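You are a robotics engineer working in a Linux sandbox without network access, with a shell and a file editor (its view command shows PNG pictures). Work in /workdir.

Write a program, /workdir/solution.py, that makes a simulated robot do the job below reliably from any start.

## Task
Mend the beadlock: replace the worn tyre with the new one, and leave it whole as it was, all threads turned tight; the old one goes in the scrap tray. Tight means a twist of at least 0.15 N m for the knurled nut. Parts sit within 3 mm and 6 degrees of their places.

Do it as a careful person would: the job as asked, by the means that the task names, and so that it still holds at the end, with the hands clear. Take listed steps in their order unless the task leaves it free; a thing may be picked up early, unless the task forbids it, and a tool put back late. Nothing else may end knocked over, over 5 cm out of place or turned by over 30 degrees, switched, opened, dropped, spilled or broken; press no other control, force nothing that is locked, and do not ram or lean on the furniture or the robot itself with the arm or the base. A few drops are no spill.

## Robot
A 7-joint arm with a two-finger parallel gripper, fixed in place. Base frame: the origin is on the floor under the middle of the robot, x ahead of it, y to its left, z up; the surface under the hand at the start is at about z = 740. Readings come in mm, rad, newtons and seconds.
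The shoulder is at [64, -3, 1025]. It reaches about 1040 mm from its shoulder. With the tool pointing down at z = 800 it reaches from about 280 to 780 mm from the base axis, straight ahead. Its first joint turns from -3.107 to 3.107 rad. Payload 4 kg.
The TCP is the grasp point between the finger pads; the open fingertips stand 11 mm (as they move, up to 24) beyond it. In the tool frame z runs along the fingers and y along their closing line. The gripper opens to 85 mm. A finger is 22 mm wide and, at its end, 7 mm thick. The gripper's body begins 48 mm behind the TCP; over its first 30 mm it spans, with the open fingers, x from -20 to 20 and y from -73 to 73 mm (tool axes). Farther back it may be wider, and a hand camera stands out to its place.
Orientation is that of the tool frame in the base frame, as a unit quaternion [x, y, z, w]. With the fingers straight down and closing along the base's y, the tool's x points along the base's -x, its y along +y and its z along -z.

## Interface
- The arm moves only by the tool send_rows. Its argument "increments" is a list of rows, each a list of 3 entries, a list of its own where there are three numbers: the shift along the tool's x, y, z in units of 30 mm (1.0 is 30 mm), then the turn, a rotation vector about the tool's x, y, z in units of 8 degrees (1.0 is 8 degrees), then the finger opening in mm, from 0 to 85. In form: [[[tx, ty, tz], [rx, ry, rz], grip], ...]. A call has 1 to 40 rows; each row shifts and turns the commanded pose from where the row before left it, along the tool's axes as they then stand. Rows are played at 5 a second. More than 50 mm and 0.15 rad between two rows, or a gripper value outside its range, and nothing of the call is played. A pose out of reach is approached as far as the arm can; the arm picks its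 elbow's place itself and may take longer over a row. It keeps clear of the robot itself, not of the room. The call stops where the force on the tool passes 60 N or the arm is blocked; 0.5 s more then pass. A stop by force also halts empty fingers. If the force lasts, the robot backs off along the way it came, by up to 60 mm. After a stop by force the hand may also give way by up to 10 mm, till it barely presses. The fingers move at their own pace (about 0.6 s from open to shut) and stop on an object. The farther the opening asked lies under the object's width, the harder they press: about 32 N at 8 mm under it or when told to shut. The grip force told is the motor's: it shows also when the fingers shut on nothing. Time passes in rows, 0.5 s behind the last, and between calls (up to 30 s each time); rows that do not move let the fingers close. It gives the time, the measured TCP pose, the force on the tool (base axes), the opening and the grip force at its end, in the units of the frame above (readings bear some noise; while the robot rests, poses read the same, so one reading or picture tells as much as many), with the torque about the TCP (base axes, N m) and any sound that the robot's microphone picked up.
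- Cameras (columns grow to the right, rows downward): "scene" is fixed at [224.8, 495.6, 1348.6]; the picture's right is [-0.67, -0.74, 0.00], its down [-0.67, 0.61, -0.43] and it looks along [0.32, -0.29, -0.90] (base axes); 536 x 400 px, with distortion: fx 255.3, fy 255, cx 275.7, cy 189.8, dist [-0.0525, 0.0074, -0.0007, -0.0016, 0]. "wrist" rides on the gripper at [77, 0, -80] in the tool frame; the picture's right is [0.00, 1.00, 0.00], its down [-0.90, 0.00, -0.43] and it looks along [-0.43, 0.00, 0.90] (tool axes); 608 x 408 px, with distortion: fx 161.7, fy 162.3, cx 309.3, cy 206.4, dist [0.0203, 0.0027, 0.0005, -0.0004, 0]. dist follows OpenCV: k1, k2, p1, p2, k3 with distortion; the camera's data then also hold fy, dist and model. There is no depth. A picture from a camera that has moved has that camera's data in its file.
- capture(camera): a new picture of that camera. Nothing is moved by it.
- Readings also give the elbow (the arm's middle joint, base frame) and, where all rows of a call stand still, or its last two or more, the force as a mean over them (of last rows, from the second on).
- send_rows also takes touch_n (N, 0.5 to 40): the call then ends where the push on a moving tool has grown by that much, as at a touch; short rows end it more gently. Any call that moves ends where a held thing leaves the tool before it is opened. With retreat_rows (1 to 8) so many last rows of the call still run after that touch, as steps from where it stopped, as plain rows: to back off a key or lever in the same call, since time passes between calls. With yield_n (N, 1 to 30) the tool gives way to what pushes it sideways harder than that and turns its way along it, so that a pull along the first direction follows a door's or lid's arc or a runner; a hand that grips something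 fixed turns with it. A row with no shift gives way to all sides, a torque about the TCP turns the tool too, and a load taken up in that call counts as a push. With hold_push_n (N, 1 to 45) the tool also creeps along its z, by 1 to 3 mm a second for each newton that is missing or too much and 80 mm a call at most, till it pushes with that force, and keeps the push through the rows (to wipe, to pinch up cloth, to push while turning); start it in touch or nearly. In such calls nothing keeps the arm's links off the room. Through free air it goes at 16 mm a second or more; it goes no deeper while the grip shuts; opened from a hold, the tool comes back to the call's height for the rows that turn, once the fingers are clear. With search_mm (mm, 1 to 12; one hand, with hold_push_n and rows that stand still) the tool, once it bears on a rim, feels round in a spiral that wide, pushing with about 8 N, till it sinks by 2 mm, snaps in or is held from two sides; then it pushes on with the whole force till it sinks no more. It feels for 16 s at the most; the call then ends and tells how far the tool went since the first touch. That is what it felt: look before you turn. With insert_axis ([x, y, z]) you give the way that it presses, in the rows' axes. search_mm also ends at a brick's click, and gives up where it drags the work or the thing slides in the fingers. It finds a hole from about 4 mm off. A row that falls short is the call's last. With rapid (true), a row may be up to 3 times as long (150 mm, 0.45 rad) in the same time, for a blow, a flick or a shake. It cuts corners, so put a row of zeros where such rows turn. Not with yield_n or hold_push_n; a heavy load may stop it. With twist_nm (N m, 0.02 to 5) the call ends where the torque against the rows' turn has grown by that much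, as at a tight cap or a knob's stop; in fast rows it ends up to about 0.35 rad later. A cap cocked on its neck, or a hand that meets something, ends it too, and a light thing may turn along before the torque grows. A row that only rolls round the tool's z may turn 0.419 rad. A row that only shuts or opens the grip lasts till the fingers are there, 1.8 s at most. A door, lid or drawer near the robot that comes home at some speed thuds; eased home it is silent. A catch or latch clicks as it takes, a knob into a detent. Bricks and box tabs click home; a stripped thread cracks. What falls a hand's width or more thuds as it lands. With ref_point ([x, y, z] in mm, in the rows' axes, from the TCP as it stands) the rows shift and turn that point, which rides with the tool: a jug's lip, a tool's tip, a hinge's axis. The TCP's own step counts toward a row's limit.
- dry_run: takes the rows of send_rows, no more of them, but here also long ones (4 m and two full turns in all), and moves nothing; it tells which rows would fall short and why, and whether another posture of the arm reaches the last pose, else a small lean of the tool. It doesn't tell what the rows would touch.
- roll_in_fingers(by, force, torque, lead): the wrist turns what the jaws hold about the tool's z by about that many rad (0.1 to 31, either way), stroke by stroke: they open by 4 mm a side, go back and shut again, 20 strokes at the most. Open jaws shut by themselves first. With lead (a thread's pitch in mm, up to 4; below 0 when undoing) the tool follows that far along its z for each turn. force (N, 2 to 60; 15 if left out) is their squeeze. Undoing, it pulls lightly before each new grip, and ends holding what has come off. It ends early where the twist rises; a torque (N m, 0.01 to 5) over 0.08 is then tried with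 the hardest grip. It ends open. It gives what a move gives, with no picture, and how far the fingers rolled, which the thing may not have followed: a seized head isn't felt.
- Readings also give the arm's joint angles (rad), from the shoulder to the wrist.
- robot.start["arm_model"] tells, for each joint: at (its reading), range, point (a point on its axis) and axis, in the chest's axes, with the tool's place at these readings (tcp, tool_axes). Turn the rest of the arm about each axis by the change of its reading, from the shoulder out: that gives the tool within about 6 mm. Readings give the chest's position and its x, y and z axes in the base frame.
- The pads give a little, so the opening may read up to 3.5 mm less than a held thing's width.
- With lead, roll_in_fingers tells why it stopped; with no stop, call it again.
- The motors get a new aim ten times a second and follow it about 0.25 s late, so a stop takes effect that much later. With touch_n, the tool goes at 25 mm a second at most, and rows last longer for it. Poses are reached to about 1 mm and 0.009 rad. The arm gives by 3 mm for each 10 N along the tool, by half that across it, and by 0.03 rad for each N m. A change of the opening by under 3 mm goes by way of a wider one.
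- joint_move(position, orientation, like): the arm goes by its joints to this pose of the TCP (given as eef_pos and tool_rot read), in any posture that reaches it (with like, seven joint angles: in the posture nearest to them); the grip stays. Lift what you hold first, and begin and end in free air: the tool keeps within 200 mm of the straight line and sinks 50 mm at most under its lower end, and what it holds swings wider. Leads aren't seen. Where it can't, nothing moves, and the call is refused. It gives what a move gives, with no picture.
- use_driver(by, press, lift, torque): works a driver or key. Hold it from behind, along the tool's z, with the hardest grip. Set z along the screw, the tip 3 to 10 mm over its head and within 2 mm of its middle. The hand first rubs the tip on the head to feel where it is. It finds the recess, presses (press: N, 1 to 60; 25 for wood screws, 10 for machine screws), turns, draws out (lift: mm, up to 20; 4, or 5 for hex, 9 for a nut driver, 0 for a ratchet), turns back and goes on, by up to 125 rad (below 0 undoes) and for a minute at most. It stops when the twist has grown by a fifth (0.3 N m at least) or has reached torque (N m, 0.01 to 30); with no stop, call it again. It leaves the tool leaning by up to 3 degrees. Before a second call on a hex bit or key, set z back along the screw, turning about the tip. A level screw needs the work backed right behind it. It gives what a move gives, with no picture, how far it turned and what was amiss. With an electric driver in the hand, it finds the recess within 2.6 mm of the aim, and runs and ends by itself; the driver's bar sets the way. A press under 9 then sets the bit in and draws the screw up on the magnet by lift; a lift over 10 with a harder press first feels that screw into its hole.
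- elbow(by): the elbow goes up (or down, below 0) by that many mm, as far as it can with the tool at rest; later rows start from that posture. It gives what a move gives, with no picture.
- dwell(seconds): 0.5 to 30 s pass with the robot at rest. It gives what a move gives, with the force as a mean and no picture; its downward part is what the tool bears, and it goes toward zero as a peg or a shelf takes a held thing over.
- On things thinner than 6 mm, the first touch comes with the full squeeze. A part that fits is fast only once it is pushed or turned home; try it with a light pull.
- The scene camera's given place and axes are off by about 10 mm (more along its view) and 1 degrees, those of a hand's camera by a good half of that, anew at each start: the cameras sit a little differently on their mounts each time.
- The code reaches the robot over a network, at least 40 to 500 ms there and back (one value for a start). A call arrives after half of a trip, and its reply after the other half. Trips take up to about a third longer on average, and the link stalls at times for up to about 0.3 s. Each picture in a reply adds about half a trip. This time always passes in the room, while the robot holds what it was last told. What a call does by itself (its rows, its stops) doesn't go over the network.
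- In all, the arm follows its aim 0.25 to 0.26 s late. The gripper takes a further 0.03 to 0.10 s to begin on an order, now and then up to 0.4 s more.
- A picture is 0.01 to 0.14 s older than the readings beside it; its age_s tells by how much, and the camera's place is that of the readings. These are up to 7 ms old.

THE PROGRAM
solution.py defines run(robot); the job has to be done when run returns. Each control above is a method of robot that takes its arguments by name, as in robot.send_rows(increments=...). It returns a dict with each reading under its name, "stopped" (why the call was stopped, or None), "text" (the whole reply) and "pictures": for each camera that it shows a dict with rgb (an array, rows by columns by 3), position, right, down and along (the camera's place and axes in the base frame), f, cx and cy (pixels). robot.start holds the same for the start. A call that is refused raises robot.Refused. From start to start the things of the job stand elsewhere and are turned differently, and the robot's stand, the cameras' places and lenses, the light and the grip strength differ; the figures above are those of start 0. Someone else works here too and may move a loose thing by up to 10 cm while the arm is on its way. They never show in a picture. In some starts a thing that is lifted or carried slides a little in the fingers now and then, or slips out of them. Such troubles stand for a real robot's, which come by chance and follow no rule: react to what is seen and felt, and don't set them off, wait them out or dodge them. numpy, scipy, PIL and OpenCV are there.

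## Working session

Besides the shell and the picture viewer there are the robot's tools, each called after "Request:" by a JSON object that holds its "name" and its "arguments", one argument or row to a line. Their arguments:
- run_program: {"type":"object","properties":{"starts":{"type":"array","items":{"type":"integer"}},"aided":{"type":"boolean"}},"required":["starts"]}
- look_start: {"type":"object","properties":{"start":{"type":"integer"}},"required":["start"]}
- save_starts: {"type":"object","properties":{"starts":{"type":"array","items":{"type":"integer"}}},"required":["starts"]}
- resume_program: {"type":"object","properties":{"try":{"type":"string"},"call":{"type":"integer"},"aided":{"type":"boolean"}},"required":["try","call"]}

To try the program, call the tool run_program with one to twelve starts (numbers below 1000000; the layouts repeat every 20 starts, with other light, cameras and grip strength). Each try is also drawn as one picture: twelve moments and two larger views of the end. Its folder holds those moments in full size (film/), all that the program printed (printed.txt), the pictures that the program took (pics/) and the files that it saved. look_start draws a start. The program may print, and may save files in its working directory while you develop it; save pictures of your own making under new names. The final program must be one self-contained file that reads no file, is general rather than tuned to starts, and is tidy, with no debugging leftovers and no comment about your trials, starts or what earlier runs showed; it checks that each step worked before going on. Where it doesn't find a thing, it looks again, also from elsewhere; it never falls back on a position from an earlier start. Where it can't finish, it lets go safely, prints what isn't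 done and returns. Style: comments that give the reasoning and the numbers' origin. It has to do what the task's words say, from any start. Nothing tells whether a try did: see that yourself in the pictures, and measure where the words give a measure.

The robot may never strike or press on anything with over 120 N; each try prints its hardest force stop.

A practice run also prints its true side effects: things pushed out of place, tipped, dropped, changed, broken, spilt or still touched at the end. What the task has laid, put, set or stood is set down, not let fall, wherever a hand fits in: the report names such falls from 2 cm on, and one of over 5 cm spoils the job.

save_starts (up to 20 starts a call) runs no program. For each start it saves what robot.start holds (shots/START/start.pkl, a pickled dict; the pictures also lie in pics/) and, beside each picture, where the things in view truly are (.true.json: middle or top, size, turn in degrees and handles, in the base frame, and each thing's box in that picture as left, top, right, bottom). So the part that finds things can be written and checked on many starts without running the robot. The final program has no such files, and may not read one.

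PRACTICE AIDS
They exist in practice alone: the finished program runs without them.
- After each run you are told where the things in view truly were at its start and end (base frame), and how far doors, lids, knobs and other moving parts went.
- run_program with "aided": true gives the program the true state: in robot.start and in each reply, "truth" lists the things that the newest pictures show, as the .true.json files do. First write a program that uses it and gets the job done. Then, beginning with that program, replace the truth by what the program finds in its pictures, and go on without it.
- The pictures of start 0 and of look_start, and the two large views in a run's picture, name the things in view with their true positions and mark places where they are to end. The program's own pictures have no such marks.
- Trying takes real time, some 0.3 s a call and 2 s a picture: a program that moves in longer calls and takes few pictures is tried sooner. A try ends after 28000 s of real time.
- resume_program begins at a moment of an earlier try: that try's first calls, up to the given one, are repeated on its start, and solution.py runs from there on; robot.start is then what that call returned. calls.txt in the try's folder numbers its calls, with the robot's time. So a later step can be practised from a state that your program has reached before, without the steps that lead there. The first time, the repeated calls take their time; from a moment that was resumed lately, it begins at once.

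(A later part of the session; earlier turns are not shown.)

```bash
cd /workdir; cat > base.py <<'E'
import numpy as np, cv2, pickle
from scipy.spatial.transform import Rotation as Rot

def down(yaw, lean=0.0):
    """tool pointing down, its x axis (camera side) along heading yaw; lean about tool y"""
    c,s=np.cos(yaw),np.sin(yaw)
    R=np.array([[c,s,0],[s,-c,0],[0,0,-1.]])
    return R@Rot.from_rotvec([0,lean,0]).as_matrix()

class Arm:
    def __init__(s,robot):
        s.r=robot; s.take(robot.start); s.g=85.0; s.n=0; s.log=[]
    def take(s,o):
        s.o=o
        if 'eef_pos' in o:
            s.p=np.array(o['eef_pos'],float); s.R=Rot.from_quat(o['tool_rot']).as_matrix()
        return o
    def rows(s,p,R,g,step=40.,astep=0.13,hold=0):
        d=np.asarray(p,float)-s.p
        rv=Rot.from_matrix(s.R.T@R).as_rotvec()
        n=max(1,int(np.ceil(max(np.linalg.norm(d)/step,np.linalg.norm(rv)/astep))))
        out=[];Rc=s.R.copy();dR=Rot.from_rotvec(rv/n).as_matrix()
        for i in range(n):
            out.append([(Rc.T@d/n/30).tolist(),(rv/n/np.radians(8)).tolist(),float(g)])
            Rc=Rc@dR
        return out+[[[0,0,0],[0,0,0],float(g)]]*hold
    def go(s,p,R=None,g=None,step=40.,astep=0.13,hold=0,**kw):
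        R=s.R if R is None else R
        if g is not None: s.g=g
        rows=s.rows(p,R,s.g,step,astep,hold)
        while rows:
            o=s.take(s.r.send_rows(increments=rows[:40],**kw)); rows=rows[40:]
            if o['stopped']: break
        s.say('go',p)
        return o
    def say(s,t,p=None):
        o=s.o
        print(t,None if p is None else np.round(p,1),'->',o['eef_pos'],'F',o.get('wrist_force'),'T',o.get('torque'),'w',o['grip_width'],o['grasp_force'],'t',o['t'],'stop',o['stopped'],list(o.get('pictures',{})))
    def snap(s,name,cam='wrist'):
        o=s.r.capture(camera=cam)
        pic=dict(o['pictures'][cam]); pic['p']=s.p.copy(); pic['R']=s.R.copy(); pic['truth']=o.get('truth'); pic['w']=s.o['grip_width']
        pickle.dump(pic,open(name+'.pkl','wb'))
        return pic
E
cat > e1.py <<'E'
def run(robot):
    a=Arm(robot)
    print(robot.start['truth'])
    W=np.array([330,517,0.])
    Z=np.array([0,0,1.])
    o=a.go(W+[0,-30,1050],down(np.pi*1.5))
    print(o['text']); print(o.keys())
    a.snap('a')
    a.go(W+[0,0,900],down(np.pi*1.5),hold=2); a.snap('b')
    a.go(W+[0,0,870],down(np.pi*1.5),hold=2); a.snap('c')
    a.go(W+[0,0,900],down(np.pi*1.5),hold=2)
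    a.go(W+[0,-40,900],down(np.pi*1.5,-0.5),hold=2); a.snap('d')
    a.go(W+[60,20,950],down(np.pi*1.5,-0.6),hold=2); a.snap('e')
    a.go(W+[-30,20,950],down(np.pi*1.5,-0.6),hold=2); a.snap('f')
    a.go(W+[0,-60,880],down(np.pi*1.5,-0.6),hold=2); a.snap('g')
    a.go(W+[0,-60,850],down(np.pi*1.5,-0.6),hold=2); a.snap('h')
    print(a.o['text'])
E
cat base.py e1.py > solution.py
```

```text
(no output)
```

Request:
{"name": "run_program", "arguments": {
  "starts": [0],
  "aided": true
}}

```text
start 0: the program ran to its end; ended at 23 s after 17 calls; force stops 0; side effects: none; picture: runs/003_start0/film.png
truly, at the start (base frame, mm): inner rim middle [330.0, 517.0, 772.0], turned 0.0 degrees; new tyre middle [197.0, 461.0, 762.0], turned 83.0 degrees; outer rim middle [330.0, 517.0, 806.0], turned 0.0 degrees; knurled nut middle [330.0, 517.0, 830.0], turned 0.0 degrees; hub cap middle [330.0, 517.0, 842.0], turned 0.0 degrees; worn tyre middle [330.0, 517.0, 785.0], turned 0.0 degrees; scrap tray top [503.0, 573.0, 744.0], turned 35.0 degrees
truly, at the end (base frame, mm): inner rim middle [330.0, 517.0, 772.0], turned 0.0 degrees; new tyre middle [197.0, 461.0, 762.0], turned 83.0 degrees; outer rim middle [330.0, 517.0, 806.0], turned 0.0 degrees; brass hub weight middle [330.0, 517.0, 820.0], turned 0.0 degrees; knurled nut middle [330.0, 517.0, 830.0], turned 0.0 degrees; hub cap middle [330.0, 517.0, 842.0], turned 0.0 degrees; worn tyre middle [330.0, 517.0, 785.0], turned 0.0 degrees; scrap tray top [503.0, 573.0, 744.0], turned 35.0 degrees; scrap tray middle [503.0, 573.0, 753.0], turned 35.0 degrees; green jerry can middle [694.0, 567.0, 764.0], turned -7.0 degrees; thumb nut middle [707.0, 497.0, 748.0], turned 0.0 degrees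; leaflet middle [407.0, 851.0, 873.0], turned 10.0 degrees; sand ladder middle [720.0, 433.0, 752.0], turned 0.0 degrees; ladder rest middle [720.0, 402.0, 745.0], turned 0.0 degrees; sand ladder middle [720.0, 371.0, 752.0], turned 0.0 degrees; thumb nut middle [765.0, 497.0, 748.0], turned 0.0 degrees
e': [330.0, 517.0, 842.0], 'size': [17.0, 17.0, 13.0], 'yaw': 0.0, 'tilt': 0, 'foot_top_z': [836.0, 849.0]}, {'name': 'worn tyre', 'centre': [330.0, 517.0, 785.0], 'size': [105.0, 103.0, 44.0], 'yaw': 0.0, 'tilt': 0, 'foot_top_z': [763.0, 807.0]}, {'name': 'scrap tray', 'top': [503.0, 573.0, 744.0], 'size': [142.0, 128.0], 'yaw': 35.0}]
go [ 330.  487. 1050.] -> [329.5, 488.7, 1049.4] F [0.0, 0.4, -0.1] T [0.01, 0.0, 0.02] w 85.4 0.0 t 4.4 stop None []
t: 4.4
eef_pos: [329.5, 488.7, 1049.4]
tool_rot: [-0.707, 0.708, 0.001, 0.001]
wrist_force: [0.0, 0.4, -0.1]
torque: [0.01, 0.0, 0.02]
grip_width: 85.4
grasp_force: 0.0
joint angles: [0.613, 1.018, -1.604, 0.956, 1.121, 1.901, 3.058]
elbow: [356.1, 194.2, 1252.4]
joints allow a turn about the tool's z of: [6.283, 0.0]
chest position: [-0.1, 0.0, 1024.8]
chest axes: [[1.0, 0.0, 0.0], [0.0, 1.0, 0.0], [0.0, 0.0, 1.0]]
dict_keys(['stopped', 'text', 't', 'eef_pos', 'tool_rot', 'wrist_force', 'torque', 'grip_width', 'grasp_force', 'joint angles', 'elbow', "joints allow a turn about the tool's z of", 'chest position', 'chest axes', 'truth', 'pictures'])
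go [330. 517. 900.] -> [329.1, 515.3, 901.1] F [0.1, 1.0, 0.1] T [-0.03, 0.03, -0.02] w 85.4 0.1 t 7.6 stop None []
go [330. 517. 870.] -> [330.2, 517.2, 869.4] F [0.1, 0.4, 0.3] T [0.06, 0.0, -0.01] w 85.4 0.1 t 9.5 stop None []
go [330. 517. 900.] -> [330.7, 517.3, 901.1] F [-0.5, 0.8, 0.5] T [0.01, 0.0, 0.02] w 85.4 0.1 t 11.3 stop None []
go [330. 477. 900.] -> [329.0, 476.6, 899.6] F [-0.2, -0.7, -0.4] T [-0.01, -0.01, 0.01] w 85.4 0.0 t 13.3 stop None []
go [390. 537. 950.] -> [392.1, 536.2, 950.6] F [-0.6, -0.4, 0.1] T [0.0, 0.03, 0.02] w 85.4 0.1 t 15.7 stop None []
go [300. 537. 950.] -> [299.3, 539.0, 948.9] F [-0.2, 0.2, 1.4] T [0.0, 0.02, 0.0] w 85.4 0.0 t 17.9 stop None []
go [330. 457. 880.] -> [330.3, 455.3, 880.7] F [0.2, -0.2, -0.4] T [-0.04, 0.0, 0.0] w 85.4 0.1 t 20.2 stop None []
go [330. 457. 850.] -> [329.7, 456.8, 849.4] F [0.6, 0.1, -0.3] T [-0.02, -0.01, -0.01] w 85.4 0.0 t 22.0 stop None []
t: 22.0
eef_pos: [329.7, 456.8, 849.4]
tool_rot: [-0.674, 0.677, 0.209, 0.209]
wrist_force: [0.6, 0.1, -0.3]
mean force: [-0.24, 0.46, -0.58]
torque: [-0.02, -0.01, -0.01]
grip_width: 85.4
grasp_force: 0.0
joint angles: [0.033, 1.381, -1.618, 2.004, 1.688, 1.007, 2.574]
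elbow: [472.1, 2.3, 1108.0]
joints allow a turn about the tool's z of: [5.76, -0.349]
chest position: [-0.1, 0.0, 1024.8]
chest axes: [[1.0, 0.0, 0.0], [0.0, 1.0, 0.0], [0.0, 0.0, 1.0]]
```

```bash
cd /workdir; ls runs/003_start0 runs/003_start0/pics; cat runs/003_start0/calls.txt | cut -c1-200; cat > tile.py <<'E'
import sys,cv2,numpy as np,pickle
# tile.py out ncol scale [x0,y0,x1,y1] files...
out,nc,sc,box=sys.argv[1],int(sys.argv[2]),float(sys.argv[3]),sys.argv[4]
L=[]
for f in sys.argv[5:]:
    im=pickle.load(open(f,'rb'))['rgb'][...,::-1] if f.endswith('pkl') else cv2.imread(f)
    if box!='-':
        x0,y0,x1,y1=map(int,box.split(',')); im=im[y0:y1,x0:x1]
    im=cv2.resize(im,None,fx=sc,fy=sc,interpolation=cv2.INTER_CUBIC)
    cv2.putText(im,'/'.join(f.split('/')[-2:])[-34:],(3,14),0,0.45,(0,255,0),1)
    L.append(im)
h=max(i.shape[0] for i in L);w=max(i.shape[1] for i in L)
L=[cv2.copyMakeBorder(i,0,h-i.shape[0],0,w-i.shape[1],0) for i in L]
while len(L)%nc: L.append(np.zeros_like(L[0]))
cv2.imwrite(out,np.vstack([np.hstack(L[i:i+nc]) for i in range(0,len(L),nc)]))
E
python3 tile.py v/t.png 2 1.3 - runs/003_start0/{b,c,d,e,g,h}.pkl
```

```text
runs/003_start0:
a.pkl
b.pkl
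c.pkl
calls.txt
d.pkl
e.pkl
f.pkl
film
film.png
g.pkl
h.pkl
pics
printed.txt
solution.py

runs/003_start0/pics:
000_scene.json
000_scene.png
000_wrist.json
000_wrist.png
002_wrist.json
002_wrist.png
005_wrist.json
005_wrist.png
007_wrist.json
007_wrist.png
011_wrist.json
011_wrist.png
013_wrist.json
013_wrist.png
015_wrist.json
015_wrist.png
018_wrist.json
018_wrist.png
020_wrist.json
020_wrist.png
1 4.4 s send_rows
2 4.7 s capture
3 7.6 s send_rows
4 7.9 s capture
5 9.5 s send_rows
6 9.8 s capture
7 11.3 s send_rows
8 13.3 s send_rows
9 13.7 s capture
10 15.7 s send_rows
11 15.9 s capture
12 17.9 s send_rows
13 18.2 s capture
14 20.2 s send_rows
15 20.5 s capture
16 22.0 s send_rows
17 22.4 s capture
```

View /workdir/v/t.png

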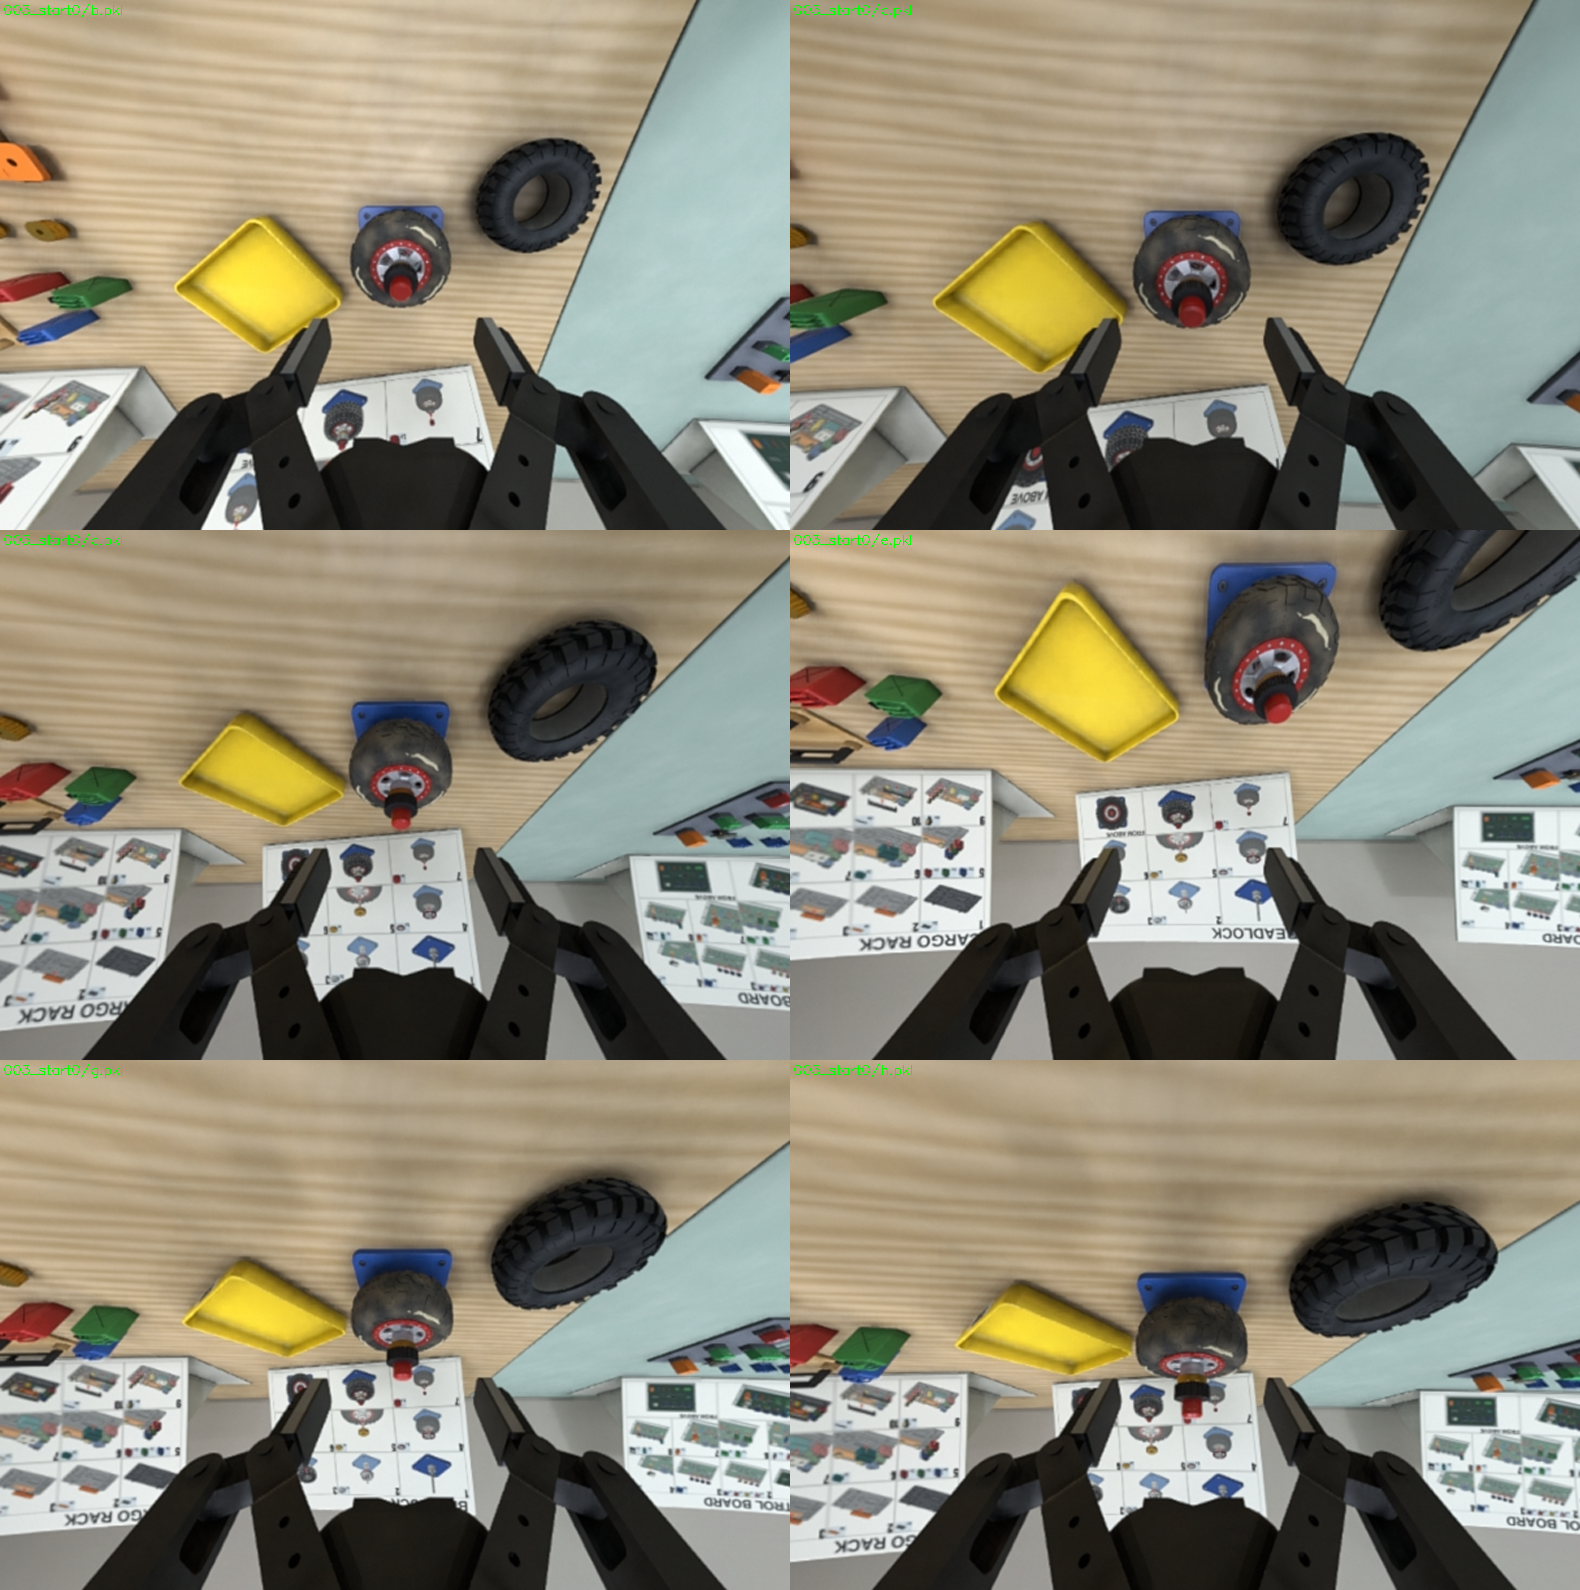

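```bash
cd /workdir; cat > e1.py <<'E'
def run(robot):
    a=Arm(robot)
    W=np.array([330,517,0.])
    a.go(W+[0,-30,1050],down(np.pi))
    def cam(pos,R): return np.array(pos)-R@np.array([77,0,-80.])
    R=down(np.pi)
    a.go(cam(W+[0,0,1000],R),R,hold=2); a.snap('a')
    a.go(cam(W+[0,0,930],R),R,hold=2); a.snap('b')
    a.go(cam(W+[0,0,1000],R),R,hold=2)
    a.go(cam([197,461,1000],R),R,hold=2)
    a.go(cam([197,461,880],R),R,hold=2); a.snap('c')
    a.go(cam([197,461,1100],R),R,hold=2)
    R=down(np.radians(100),0.9)
    a.go([400,560,1100],down(np.radians(100)))
    for i,(x,y,z) in enumerate([(330,660,1050),(420,675,1050),(510,690,1050),(510,650,980),(420,635,980),(330,620,980)]):
        a.go(cam([x,y,z],R),R,hold=2); a.snap('l%d'%i)
    print(a.o['text'])
E
cat base.py e1.py > solution.py
```

```text
(no output)
```

Request:
{"name": "run_program", "arguments": {
  "starts": [0],
  "aided": true
}}

```text
start 0: the program ran to its end; ended at 33 s after 23 calls; force stops 0; side effects: none; picture: runs/004_start0/film.png
truly, at the start (base frame, mm): inner rim middle [330.0, 517.0, 772.0], turned 0.0 degrees; new tyre middle [197.0, 461.0, 762.0], turned 83.0 degrees; outer rim middle [330.0, 517.0, 806.0], turned 0.0 degrees; knurled nut middle [330.0, 517.0, 830.0], turned 0.0 degrees; hub cap middle [330.0, 517.0, 842.0], turned 0.0 degrees; worn tyre middle [330.0, 517.0, 785.0], turned 0.0 degrees; scrap tray top [503.0, 573.0, 744.0], turned 35.0 degrees
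truly, at the end (base frame, mm): inner rim middle [330.0, 517.0, 772.0], turned 2.0 degrees; new tyre middle [197.0, 461.0, 762.0], turned 83.0 degrees; outer rim middle [330.0, 517.0, 806.0], turned 2.0 degrees; knurled nut middle [330.0, 517.0, 830.0], turned 0.0 degrees; hub cap middle [330.0, 517.0, 842.0], turned 0.0 degrees; worn tyre middle [330.0, 517.0, 785.0], turned 2.0 degrees; scrap tray top [503.0, 573.0, 744.0], turned 35.0 degrees; scrap tray middle [503.0, 573.0, 753.0], turned 35.0 degrees; leaflet middle [407.0, 851.0, 873.0], turned 10.0 degrees; green jerry can middle [694.0, 567.0, 764.0], turned -7.0 degrees; thumb nut middle [707.0, 497.0, 748.0], turned 0.0 degrees; blue jerry can middle [760.0, 617.0, 764.0], turned 9.0 degrees
go [ 330.  487. 1050.] -> [328.5, 488.6, 1049.2] F [0.2, 0.8, -0.2] T [-0.03, 0.02, 0.02] w 85.4 0.0 t 1.9 stop None []
go [407. 517. 920.] -> [406.5, 516.8, 920.9] F [-0.1, -0.2, -0.3] T [0.01, 0.03, 0.0] w 85.4 0.1 t 3.9 stop None []
go [407. 517. 850.] -> [408.9, 517.3, 849.9] F [-0.5, 0.4, 0.0] T [0.03, 0.01, -0.01] w 85.4 0.2 t 6.0 stop None []
go [407. 517. 920.] -> [406.7, 516.9, 920.7] F [0.0, -0.4, 0.1] T [0.01, -0.01, 0.0] w 85.4 0.0 t 8.0 stop None []
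go [274. 461. 920.] -> [271.9, 460.6, 920.3] F [0.0, 0.0, -0.1] T [-0.01, -0.03, -0.01] w 85.4 0.1 t 10.0 stop None []
go [274. 461. 800.] -> [275.3, 466.7, 810.2] F [-3.1, 2.6, 16.4] T [0.64, -0.18, 0.16] w 85.8 0.5 t 12.0 stop None []
go [ 274.  461. 1020.] -> [275.9, 464.2, 1009.1] F [0.5, 0.3, 0.2] T [0.05, -0.01, 0.02] w 84.9 0.1 t 14.9 stop None []
go [ 400  560 1100] -> [381.6, 543.5, 1085.7] F [0.2, 0.2, -0.9] T [-0.01, -0.03, 0.0] w 84.9 0.1 t 17.9 stop None []
go [327.4 674.6 940. ] -> [327.0, 677.2, 940.3] F [0.2, -0.3, -0.4] T [-0.03, 0.0, 0.0] w 84.9 0.1 t 21.1 stop None []
go [417.4 689.6 940. ] -> [418.4, 690.0, 940.3] F [-0.8, 0.5, -0.2] T [-0.01, 0.0, 0.0] w 84.9 0.1 t 23.4 stop None []
go [507.4 704.6 940. ] -> [505.2, 703.1, 940.8] F [-0.3, 0.1, -0.6] T [0.01, -0.04, -0.02] w 84.9 0.1 t 25.6 stop None []
go [507.4 664.6 870. ] -> [508.1, 664.1, 869.5] F [-0.7, -0.4, 0.4] T [0.0, 0.02, 0.02] w 84.9 0.0 t 27.9 stop None []
go [417.4 649.6 870. ] -> [416.5, 649.2, 868.7] F [-0.2, -0.8, 0.7] T [0.0, -0.01, -0.01] w 84.9 0.0 t 30.2 stop None []
go [327.4 634.6 870. ] -> [328.7, 634.5, 869.5] F [-0.4, 0.6, -0.3] T [-0.01, -0.01, -0.02] w 84.9 0.0 t 32.5 stop None []
t: 32.5
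eef_pos: [328.7, 634.5, 869.5]
tool_rot: [0.579, 0.691, 0.28, -0.329]
wrist_force: [-0.4, 0.6, -0.3]
mean force: [-0.54, -0.07, -0.3]
torque: [-0.01, -0.01, -0.02]
grip_width: 84.9
grasp_force: 0.0
joint angles: [0.51, 0.955, -0.679, 1.635, -1.065, 0.18, 1.981]
elbow: [362.1, 159.9, 1267.8]
joints allow a turn about the tool's z of: [5.236, -3.142]
chest position: [-0.1, 0.0, 1024.8]
chest axes: [[1.0, 0.0, 0.0], [0.0, 1.0, 0.0], [0.0, 0.0, 1.0]]
```

```bash
cd /workdir; python3 - <<'E'
import pickle,cv2,numpy as np
L=[pickle.load(open(f'runs/004_start0/l{i}.pkl','rb'))['rgb'][::-1,::-1,::-1] for i in range(6)]
for i,im in enumerate(L): cv2.imwrite(f'v/l{i}.png',im)
E
python3 tile.py v/t.png 2 1.3 - runs/004_start0/l?.pkl;  python3 tile.py v/t2.png 3 2.5 200,20,420,240 runs/004_start0/{a,b,c}.pkl
```

```text
(no output)
```

View /workdir/v/t.png

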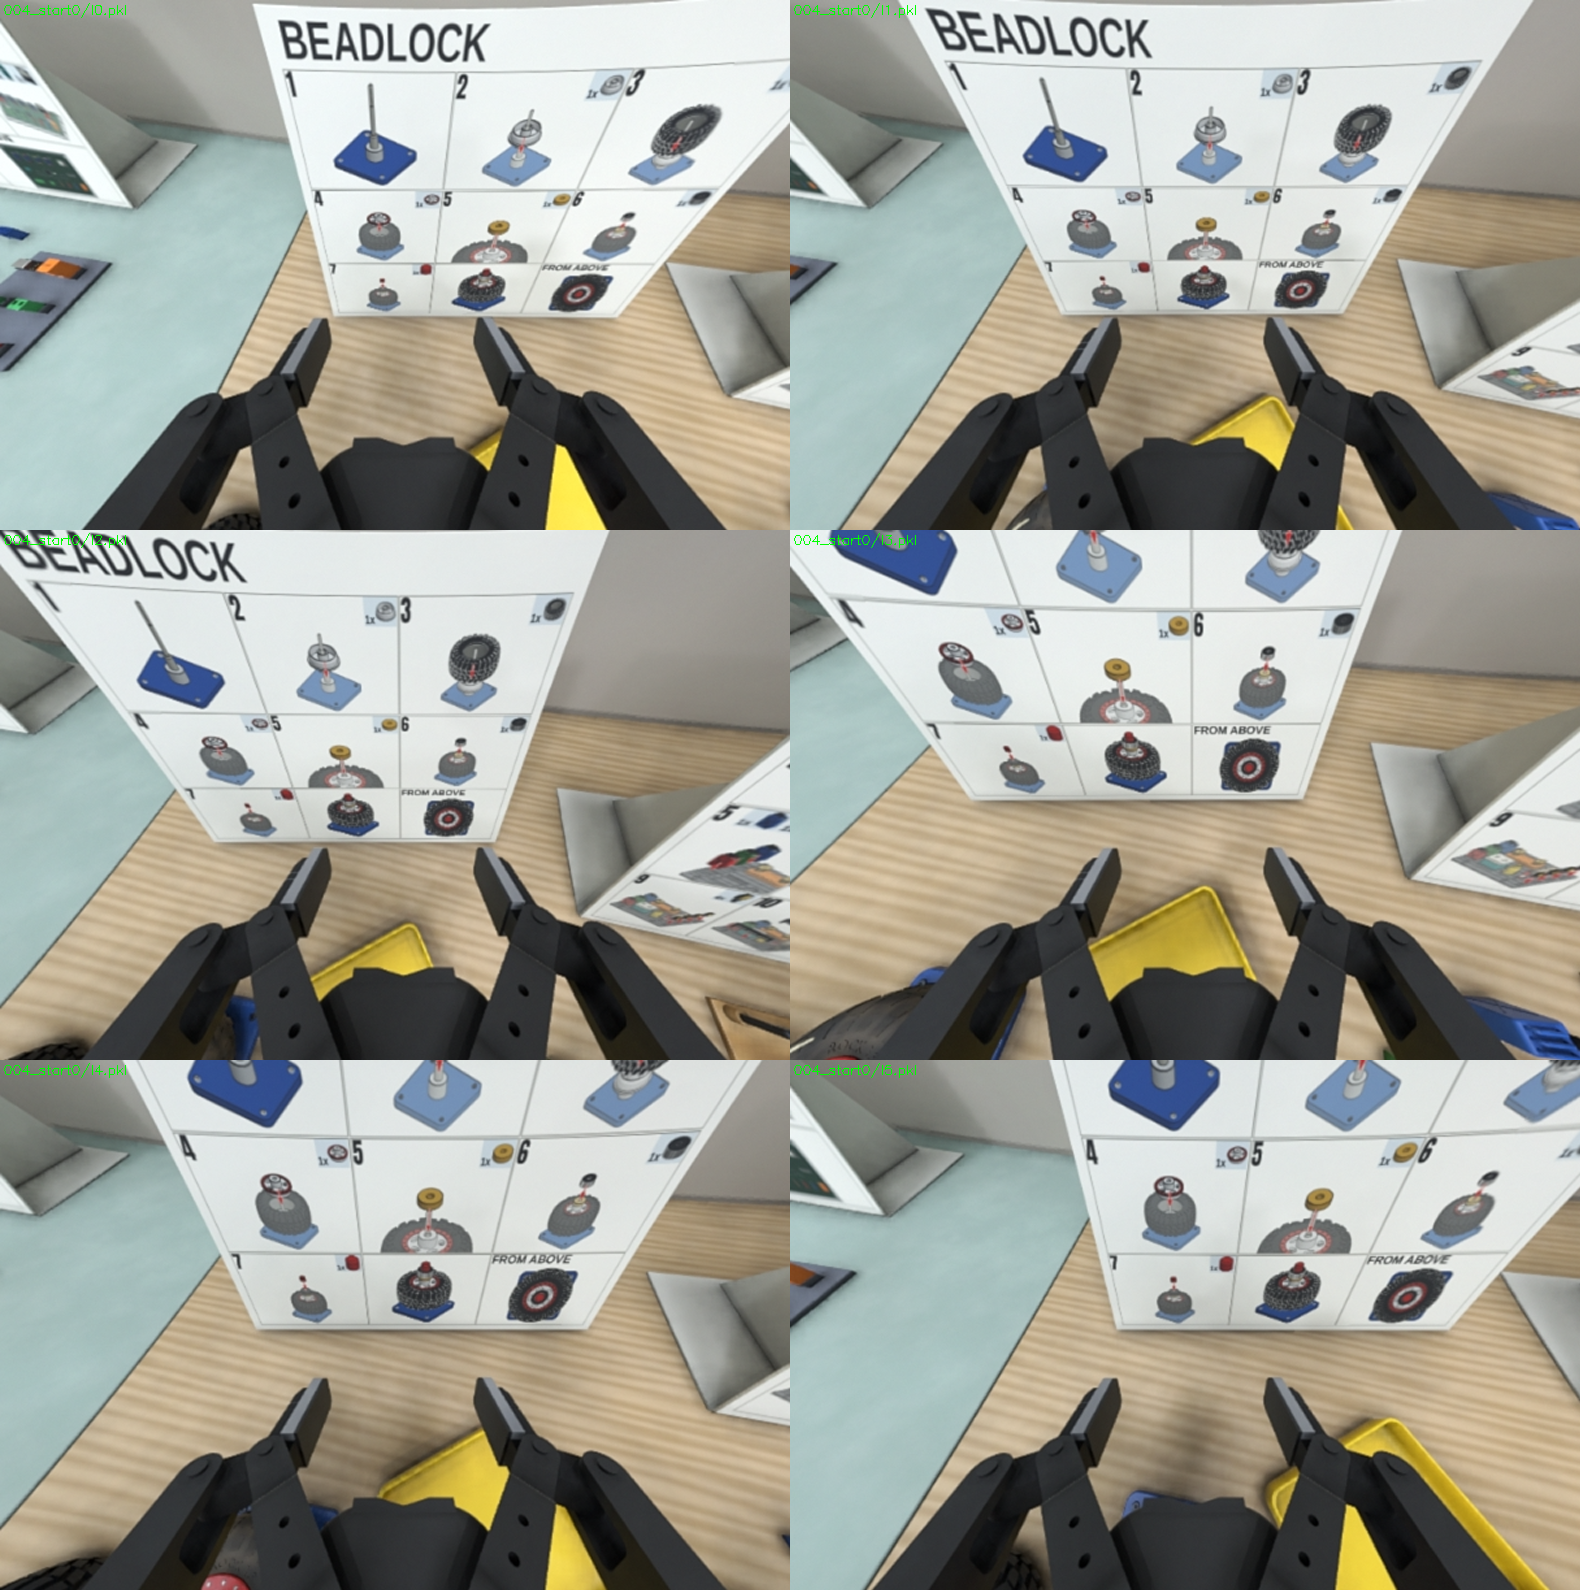

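View /workdir/v/t2.png

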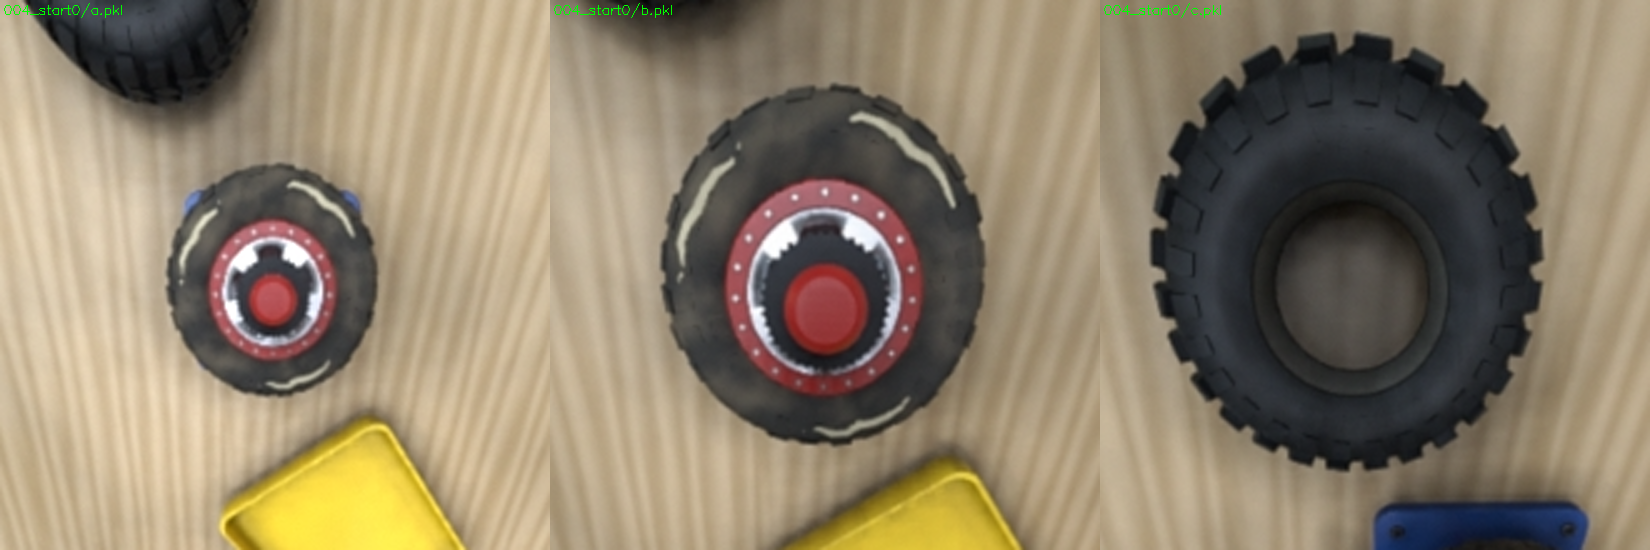

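```bash
cd /workdir; cat >> base.py <<'E'
    def fine(s,p,R=None,g=None,n=3,**kw):
        R=s.R if R is None else R
        s.go(p,R,g,hold=1,**kw)
        for i in range(n):
            e=np.linalg.norm(np.asarray(p)-s.p); ea=np.linalg.norm(Rot.from_matrix(s.R.T@R).as_rotvec())
            print('   err',np.round(np.asarray(p)-s.p,2),np.round(Rot.from_matrix(R@s.R.T).as_rotvec(),4))
            if e<0.25 and ea<0.004: break
            s.go(p,R,hold=1)
    def rel(s,d,g=None,step=40.,hold=0,**kw):
        return s.go(s.p+np.array(d,float),s.R,g,step=step,hold=hold,**kw)
    def grip(s,g,n=3):
        s.g=g
        s.take(s.r.send_rows(increments=[[[0,0,0],[0,0,0],float(g)]]*n)); s.say('grip')
        print('   mean',s.o.get('mean force'))
E
cat > e1.py <<'E'
def run(robot):
    a=Arm(robot)
    W=np.array([330,517,0.])
    R=down(0)
    a.go(W+[0,-30,1050],down(np.pi/2))
    a.go(W+[0,-100,950],R)
    for g in (85,60,45,30,17,0):
        a.fine([330,400,775],R,g,n=4)
        o=a.rel([0,0,-30],step=1.0,touch_n=3)
        print(o['text'])
        a.take(robot.dwell(seconds=1)); a.say('dwell'); print(a.o.get('mean force'))
    a.go([330,400,900],R,40)
    a.fine(W+[0,0,900],R)
    a.snap('a')
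    a.fine(W+[0,0,861.5],R)
    a.snap('b')
    a.grip(0)
    a.snap('c')
    for i in range(8):
        o=a.rel([0,0,2],hold=3); print(o.get('mean force'),o['text'][-200:] if 'sound' in o['text'] else '')
        if o['mean force'][2]<-25: break
    a.snap('d')
E
cat base.py e1.py > solution.py
```

```text
(no output)
```

Request:
{"name": "run_program", "arguments": {
  "starts": [0],
  "aided": true
}}

```text
start 0: the program ran to its end; ended at 104 s after 66 calls; force stops 0; side effects: ty cap is still touched; picture: runs/005_start0/film.png
truly, at the start (base frame, mm): inner rim middle [330.0, 517.0, 772.0], turned 0.0 degrees; new tyre middle [197.0, 461.0, 762.0], turned 83.0 degrees; outer rim middle [330.0, 517.0, 806.0], turned 0.0 degrees; knurled nut middle [330.0, 517.0, 830.0], turned 0.0 degrees; hub cap middle [330.0, 517.0, 842.0], turned 0.0 degrees; worn tyre middle [330.0, 517.0, 785.0], turned 0.0 degrees; scrap tray top [503.0, 573.0, 744.0], turned 35.0 degrees
truly, at the end (base frame, mm): inner rim middle [330.0, 517.0, 772.0], turned 0.0 degrees; new tyre middle [197.0, 461.0, 762.0], turned 83.0 degrees; outer rim middle [330.0, 517.0, 806.0], turned 0.0 degrees; brass hub weight middle [330.0, 517.0, 820.0], turned 0.0 degrees; knurled nut middle [330.0, 517.0, 830.0], turned 0.0 degrees; hub cap middle [330.0, 517.0, 859.0], turned 0.0 degrees; worn tyre middle [330.0, 517.0, 785.0], turned 0.0 degrees; scrap tray top [503.0, 573.0, 744.0], turned 35.0 degrees; scrap tray middle [503.0, 573.0, 753.0], turned 35.0 degrees; leaflet middle [407.0, 851.0, 873.0], turned 10.0 degrees
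 517. 900.] -> [329.3, 519.5, 901.1] F [1.2, 0.2, -0.2] T [0.01, 0.01, 0.01] w 39.8 0.1 t 79.1 stop None []
   err [ 0.7 -2.5 -1.1] [ 0.004 -0.002 -0.002]
go [330. 517. 900.] -> [330.0, 517.0, 901.4] F [-0.4, -0.2, -0.7] T [0.02, 0.02, 0.0] w 39.8 0.1 t 80.3 stop None []
   err [ 0.   0.  -1.4] [-0.006  0.004 -0.002]
go [330. 517. 900.] -> [330.4, 515.6, 899.2] F [-0.7, -0.3, 1.1] T [0.0, 0.04, 0.03] w 39.8 0.0 t 81.5 stop None []
   err [-0.4  1.4  0.8] [ 0.002 -0.004 -0.002]
go [330. 517. 900.] -> [330.1, 517.2, 900.0] F [0.2, -0.4, 0.5] T [0.04, -0.02, -0.01] w 39.8 0.0 t 82.7 stop None []
go [330.  517.  861.5] -> [331.3, 517.0, 862.5] F [-0.5, -0.2, 0.3] T [0.01, -0.01, 0.03] w 39.8 0.0 t 84.4 stop None []
   err [-1.3  0.  -1. ] [-0.006  0.004  0.006]
go [330.  517.  861.5] -> [329.6, 516.5, 860.9] F [-1.1, -0.3, -0.1] T [0.0, -0.02, 0.0] w 39.8 0.0 t 85.6 stop None []
   err [0.4 0.5 0.6] [ 0.002 -0.002 -0.002]
go [330.  517.  861.5] -> [330.4, 517.2, 862.4] F [-0.3, -0.5, 0.0] T [-0.04, 0.02, 0.04] w 39.8 0.0 t 86.8 stop None []
   err [-0.4 -0.2 -0.9] [ 0.002 -0.002 -0.002]
go [330.  517.  861.5] -> [328.7, 517.2, 861.2] F [-0.8, 0.0, -0.2] T [0.02, 0.02, 0.0] w 39.8 0.1 t 88.0 stop None []
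grip None -> [329.1, 516.8, 860.2] F [0.0, -1.2, -0.2] T [-0.02, -0.01, -0.01] w 16.9 31.4 t 90.3 stop None []
   mean [-0.02, -0.7, -0.03]
go [329.1 516.8 862.2] -> [329.2, 517.1, 862.9] F [-0.2, 0.0, 1.0] T [0.01, 0.0, 0.04] w 16.9 31.3 t 92.5 stop None []
[-0.01, -0.18, -0.73] 
go [329.2 517.1 864.9] -> [329.3, 516.8, 864.6] F [0.2, 1.2, 0.0] T [0.0, -0.01, -0.04] w 16.9 31.6 t 94.0 stop None []
[0.0, 0.11, 0.18] 
go [329.3 516.8 866.6] -> [328.6, 516.2, 866.8] F [-0.3, 0.7, 0.3] T [-0.02, -0.04, 0.0] w 16.9 31.6 t 95.7 stop None []
[-0.38, -0.12, -0.06] 
go [328.6 516.2 868.8] -> [328.8, 516.3, 868.5] F [0.9, -0.2, 0.1] T [0.01, 0.01, 0.0] w 16.9 32.2 t 97.3 stop None []
[0.04, -0.2, -0.32] 
go [328.8 516.3 870.5] -> [328.7, 516.1, 870.4] F [0.0, -0.9, -0.9] T [0.02, -0.03, 0.04] w 16.9 31.7 t 98.9 stop None []
[0.17, 0.04, -0.14] 
go [328.7 516.1 872.4] -> [328.7, 516.6, 873.4] F [-0.3, -0.2, 0.3] T [-0.01, -0.01, 0.01] w 16.9 32.2 t 100.5 stop None []
[-0.1, -0.01, 0.14] 
go [328.7 516.6 875.4] -> [328.2, 515.9, 875.1] F [0.7, 0.3, 0.0] T [-0.03, 0.04, 0.03] w 16.9 31.4 t 102.1 stop None []
[0.01, -0.04, -0.09] 
go [328.2 515.9 877.1] -> [328.8, 516.4, 876.8] F [0.6, -0.2, 0.1] T [-0.01, -0.04, 0.0] w 16.9 31.8 t 103.7 stop None []
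[-0.15, -0.15, -0.08]
```

```bash
cd /workdir; grep -v -e "^chest" -e "^elbow" -e "^joint" -e "^grasp" -e "^torque" -e "^t:" runs/005_start0/printed.txt | head -75 | cut -c1-170; python3 tile.py v/t.png 4 2.5 230,170,390,330 runs/005_start0/{a,b,c,d}.pkl
```

```text
go [ 330.  487. 1050.] -> [330.0, 488.5, 1049.0] F [0.4, 0.6, -0.6] T [0.0, 0.04, 0.01] w 85.4 0.0 t 3.4 stop None []
go [330. 417. 950.] -> [329.1, 415.8, 951.2] F [-0.1, -0.3, -0.2] T [0.01, 0.04, 0.0] w 85.4 0.0 t 6.8 stop None []
go [330 400 775] -> [331.9, 399.7, 775.1] F [0.3, -0.5, -0.2] T [0.03, 0.01, -0.02] w 85.4 0.1 t 8.8 stop None []
   err [-1.9  0.3 -0.1] [ 0.002 -0.002 -0.002]
go [330 400 775] -> [329.6, 400.6, 775.7] F [0.3, -0.1, 1.5] T [0.0, -0.01, 0.01] w 85.4 0.1 t 10.0 stop None []
   err [ 0.4 -0.6 -0.7] [ 0.    -0.002  0.006]
go [330 400 775] -> [330.1, 399.8, 775.4] F [-0.7, 0.4, 0.0] T [-0.02, 0.01, -0.02] w 85.4 0.1 t 11.3 stop None []
   err [-0.1  0.2 -0.4] [ 0.008  0.006 -0.002]
go [330 400 775] -> [329.1, 399.6, 774.9] F [-0.5, -0.3, 0.0] T [0.0, -0.01, 0.02] w 85.4 0.0 t 12.5 stop None []
   err [0.9 0.4 0.1] [ 0.    -0.002 -0.002]
go [330 400 775] -> [329.8, 400.4, 775.1] F [0.4, -0.2, -0.2] T [0.01, -0.01, -0.02] w 85.4 0.0 t 13.7 stop None []
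go [329.8 400.4 745.1] -> [329.7, 400.3, 768.8] F [-0.4, -0.6, -0.2] T [0.02, -0.02, -0.01] w 85.4 0.0 t 16.2 stop stopped in row 8: the force on the tool changed by as m
eef_pos: [329.7, 400.3, 768.8]
tool_rot: [1.0, 0.001, -0.001, -0.003]
wrist_force: [-0.4, -0.6, -0.2]
grip_width: 85.4
stopped in row 8: the force on the tool changed by as much as was asked; the commanded pose now lies on the row's line, as far along as the tool got
dwell None -> [329.7, 400.2, 768.6] F [0.1, 0.7, 0.6] T [0.04, 0.02, 0.02] w 85.4 0.1 t 18.0 stop None []
[0.13, -0.2, 0.05]
go [330 400 775] -> [330.3, 400.7, 774.9] F [-0.2, 0.2, 1.4] T [0.01, 0.0, 0.01] w 60.4 0.1 t 19.2 stop None []
   err [-0.3 -0.7  0.1] [0.002 0.004 0.006]
go [330 400 775] -> [329.4, 399.5, 774.9] F [0.2, -0.8, 0.7] T [0.02, -0.05, 0.02] w 60.0 0.1 t 20.4 stop None []
   err [0.6 0.5 0.1] [-0.006 -0.002 -0.002]
go [330 400 775] -> [329.6, 399.7, 775.0] F [-0.8, -0.1, -0.1] T [-0.02, -0.01, 0.04] w 60.0 0.0 t 21.6 stop None []
   err [0.4 0.3 0. ] [ 0.008  0.    -0.002]
go [330 400 775] -> [330.6, 400.2, 775.2] F [0.6, 0.1, -0.3] T [-0.03, 0.02, 0.0] w 60.0 0.1 t 22.8 stop None []
   err [-0.6 -0.2 -0.2] [-0.004 -0.002 -0.002]
go [330 400 775] -> [330.0, 399.6, 775.2] F [0.6, -0.3, -0.4] T [-0.06, -0.01, -0.02] w 60.4 0.0 t 24.1 stop None []
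go [330.  399.6 745.2] -> [330.2, 399.5, 758.9] F [-0.7, 0.2, 0.9] T [0.03, 0.02, -0.04] w 60.4 0.1 t 28.5 stop stopped in row 18: the force on the tool changed by as muc
eef_pos: [330.2, 399.5, 758.9]
tool_rot: [1.0, -0.004, 0.002, 0.001]
wrist_force: [-0.7, 0.2, 0.9]
grip_width: 60.4
stopped in row 18: the force on the tool changed by as much as was asked; the commanded pose now lies on the row's line, as far along as the tool got
dwell None -> [330.2, 399.7, 758.9] F [0.4, 0.7, -0.2] T [0.01, 0.01, 0.0] w 60.4 0.1 t 30.3 stop None []
[0.1, -0.15, 0.31]
go [330 400 775] -> [330.3, 399.6, 774.9] F [0.1, 0.5, 0.5] T [0.0, 0.0, -0.03] w 45.2 0.1 t 31.5 stop None []
   err [-0.3  0.4  0.1] [-0.006  0.    -0.002]
go [330 400 775] -> [330.1, 400.5, 775.4] F [0.5, -0.2, -0.2] T [-0.03, 0.03, 0.01] w 45.2 0.1 t 32.7 stop None []
   err [-0.1 -0.5 -0.4] [ 0.002 -0.006 -0.002]
go [330 400 775] -> [330.0, 399.8, 774.6] F [0.0, -0.4, 0.0] T [0.01, 0.0, -0.01] w 45.2 0.0 t 33.9 stop None []
   err [0.  0.2 0.4] [ 0.     0.006 -0.002]
go [330 400 775] -> [329.8, 400.0, 775.6] F [-0.8, 0.1, 0.1] T [-0.01, 0.0, 0.01] w 45.2 0.0 t 35.1 stop None []
   err [ 0.2  0.  -0.6] [ 0.006 -0.002  0.   ]
go [330 400 775] -> [330.1, 399.5, 774.6] F [0.5, -0.1, -0.6] T [0.01, 0.0, 0.02] w 45.2 0.1 t 36.3 stop None []
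go [330.1 399.5 744.6] -> [329.7, 399.9, 761.9] F [0.0, 0.7, 0.3] T [-0.03, -0.01, 0.0] w 45.2 0.1 t 40.2 stop stopped in row 15: the force on the tool changed by as much
eef_pos: [329.7, 399.9, 761.9]
tool_rot: [1.0, 0.001, -0.001, -0.003]
wrist_force: [0.0, 0.7, 0.3]
grip_width: 45.2
stopped in row 15: the force on the tool changed by as much as was asked; the commanded pose now lies on the row's line, as far along as the tool got
dwell None -> [329.7, 400.0, 762.0] F [0.0, 0.0, -0.3] T [0.01, 0.03, -0.02] w 45.2 0.1 t 42.0 stop None []
[0.13, -0.23, -0.01]
go [330 400 775] -> [329.8, 400.4, 774.0] F [-0.9, 0.2, -0.6] T [0.04, 0.0, -0.02] w 30.5 0.0 t 43.3 stop None []
   err [ 0.2 -0.4  1. ] [0.    0.004 0.006]
go [330 400 775] -> [331.2, 399.8, 776.1] F [-0.4, -0.3, -0.6] T [0.01, 0.03, 0.0] w 30.5 0.1 t 44.5 stop None []
   err [-1.2  0.2 -1.1] [ 0.006 -0.002  0.   ]
go [330 400 775] -> [329.5, 399.4, 774.9] F [0.0, -0.1, -1.1] T [0.02, 0.0, -0.02] w 30.5 0.0 t 45.7 stop None []
   err [0.5 0.6 0.1] [-0.006 -0.002 -0.002]
go [330 400 775] -> [329.2, 400.5, 774.8] F [0.5, 0.2, -0.1] T [-0.01, 0.0, -0.03] w 30.5 0.0 t 46.9 stop None []
   err [ 0.8 -0.5  0.2] [0.002 0.004 0.   ]
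go [330 400 775] -> [330.2, 399.9, 775.2] F [0.5, 0.0, 0.4] T [-0.02, -0.02, 0.04] w 30.5 0.0 t 48.1 stop None []
go [330.2 399.9 745.2] -> [330.3, 400.3, 763.4] F [0.4, -0.4, 0.2] T [0.02, -0.02, -0.01] w 30.5 0.1 t 51.6 stop stopped in row 13: the force on the tool changed by as mu
eef_pos: [330.3, 400.3, 763.4]
tool_rot: [1.0, 0.001, -0.002, 0.0]
wrist_force: [0.4, -0.4, 0.2]
grip_width: 30.5
stopped in row 13: the force on the tool changed by as much as was asked; the commanded pose now lies on the row's line, as far along as the tool got
dwell None -> [330.4, 400.4, 763.4] F [1.2, -0.7, -0.3] T [0.02, -0.01, 0.02] w 30.5 0.0 t 53.4 stop None []
[-0.2, 0.35, 0.05]
go [330 400 775] -> [330.1, 400.2, 775.2] F [-0.3, -0.5, -0.8] T [-0.04, -0.02, -0.02] w 17.3 0.0 t 54.6 stop None []
   err [-0.1 -0.2 -0.2] [ 0.    -0.004 -0.002]
go [330 400 775] -> [329.9, 400.4, 775.6] F [-0.6, -0.5, 0.7] T [-0.04, 0.01, 0.0] w 17.3 0.0 t 55.8 stop None []
   err [ 0.1 -0.4 -0.6] [0.    0.004 0.006]
go [330 400 775] -> [330.0, 400.1, 775.3] F [0.2, -0.2, 0.8] T [-0.02, -0.03, 0.02] w 17.3 0.0 t 57.0 stop None []
```

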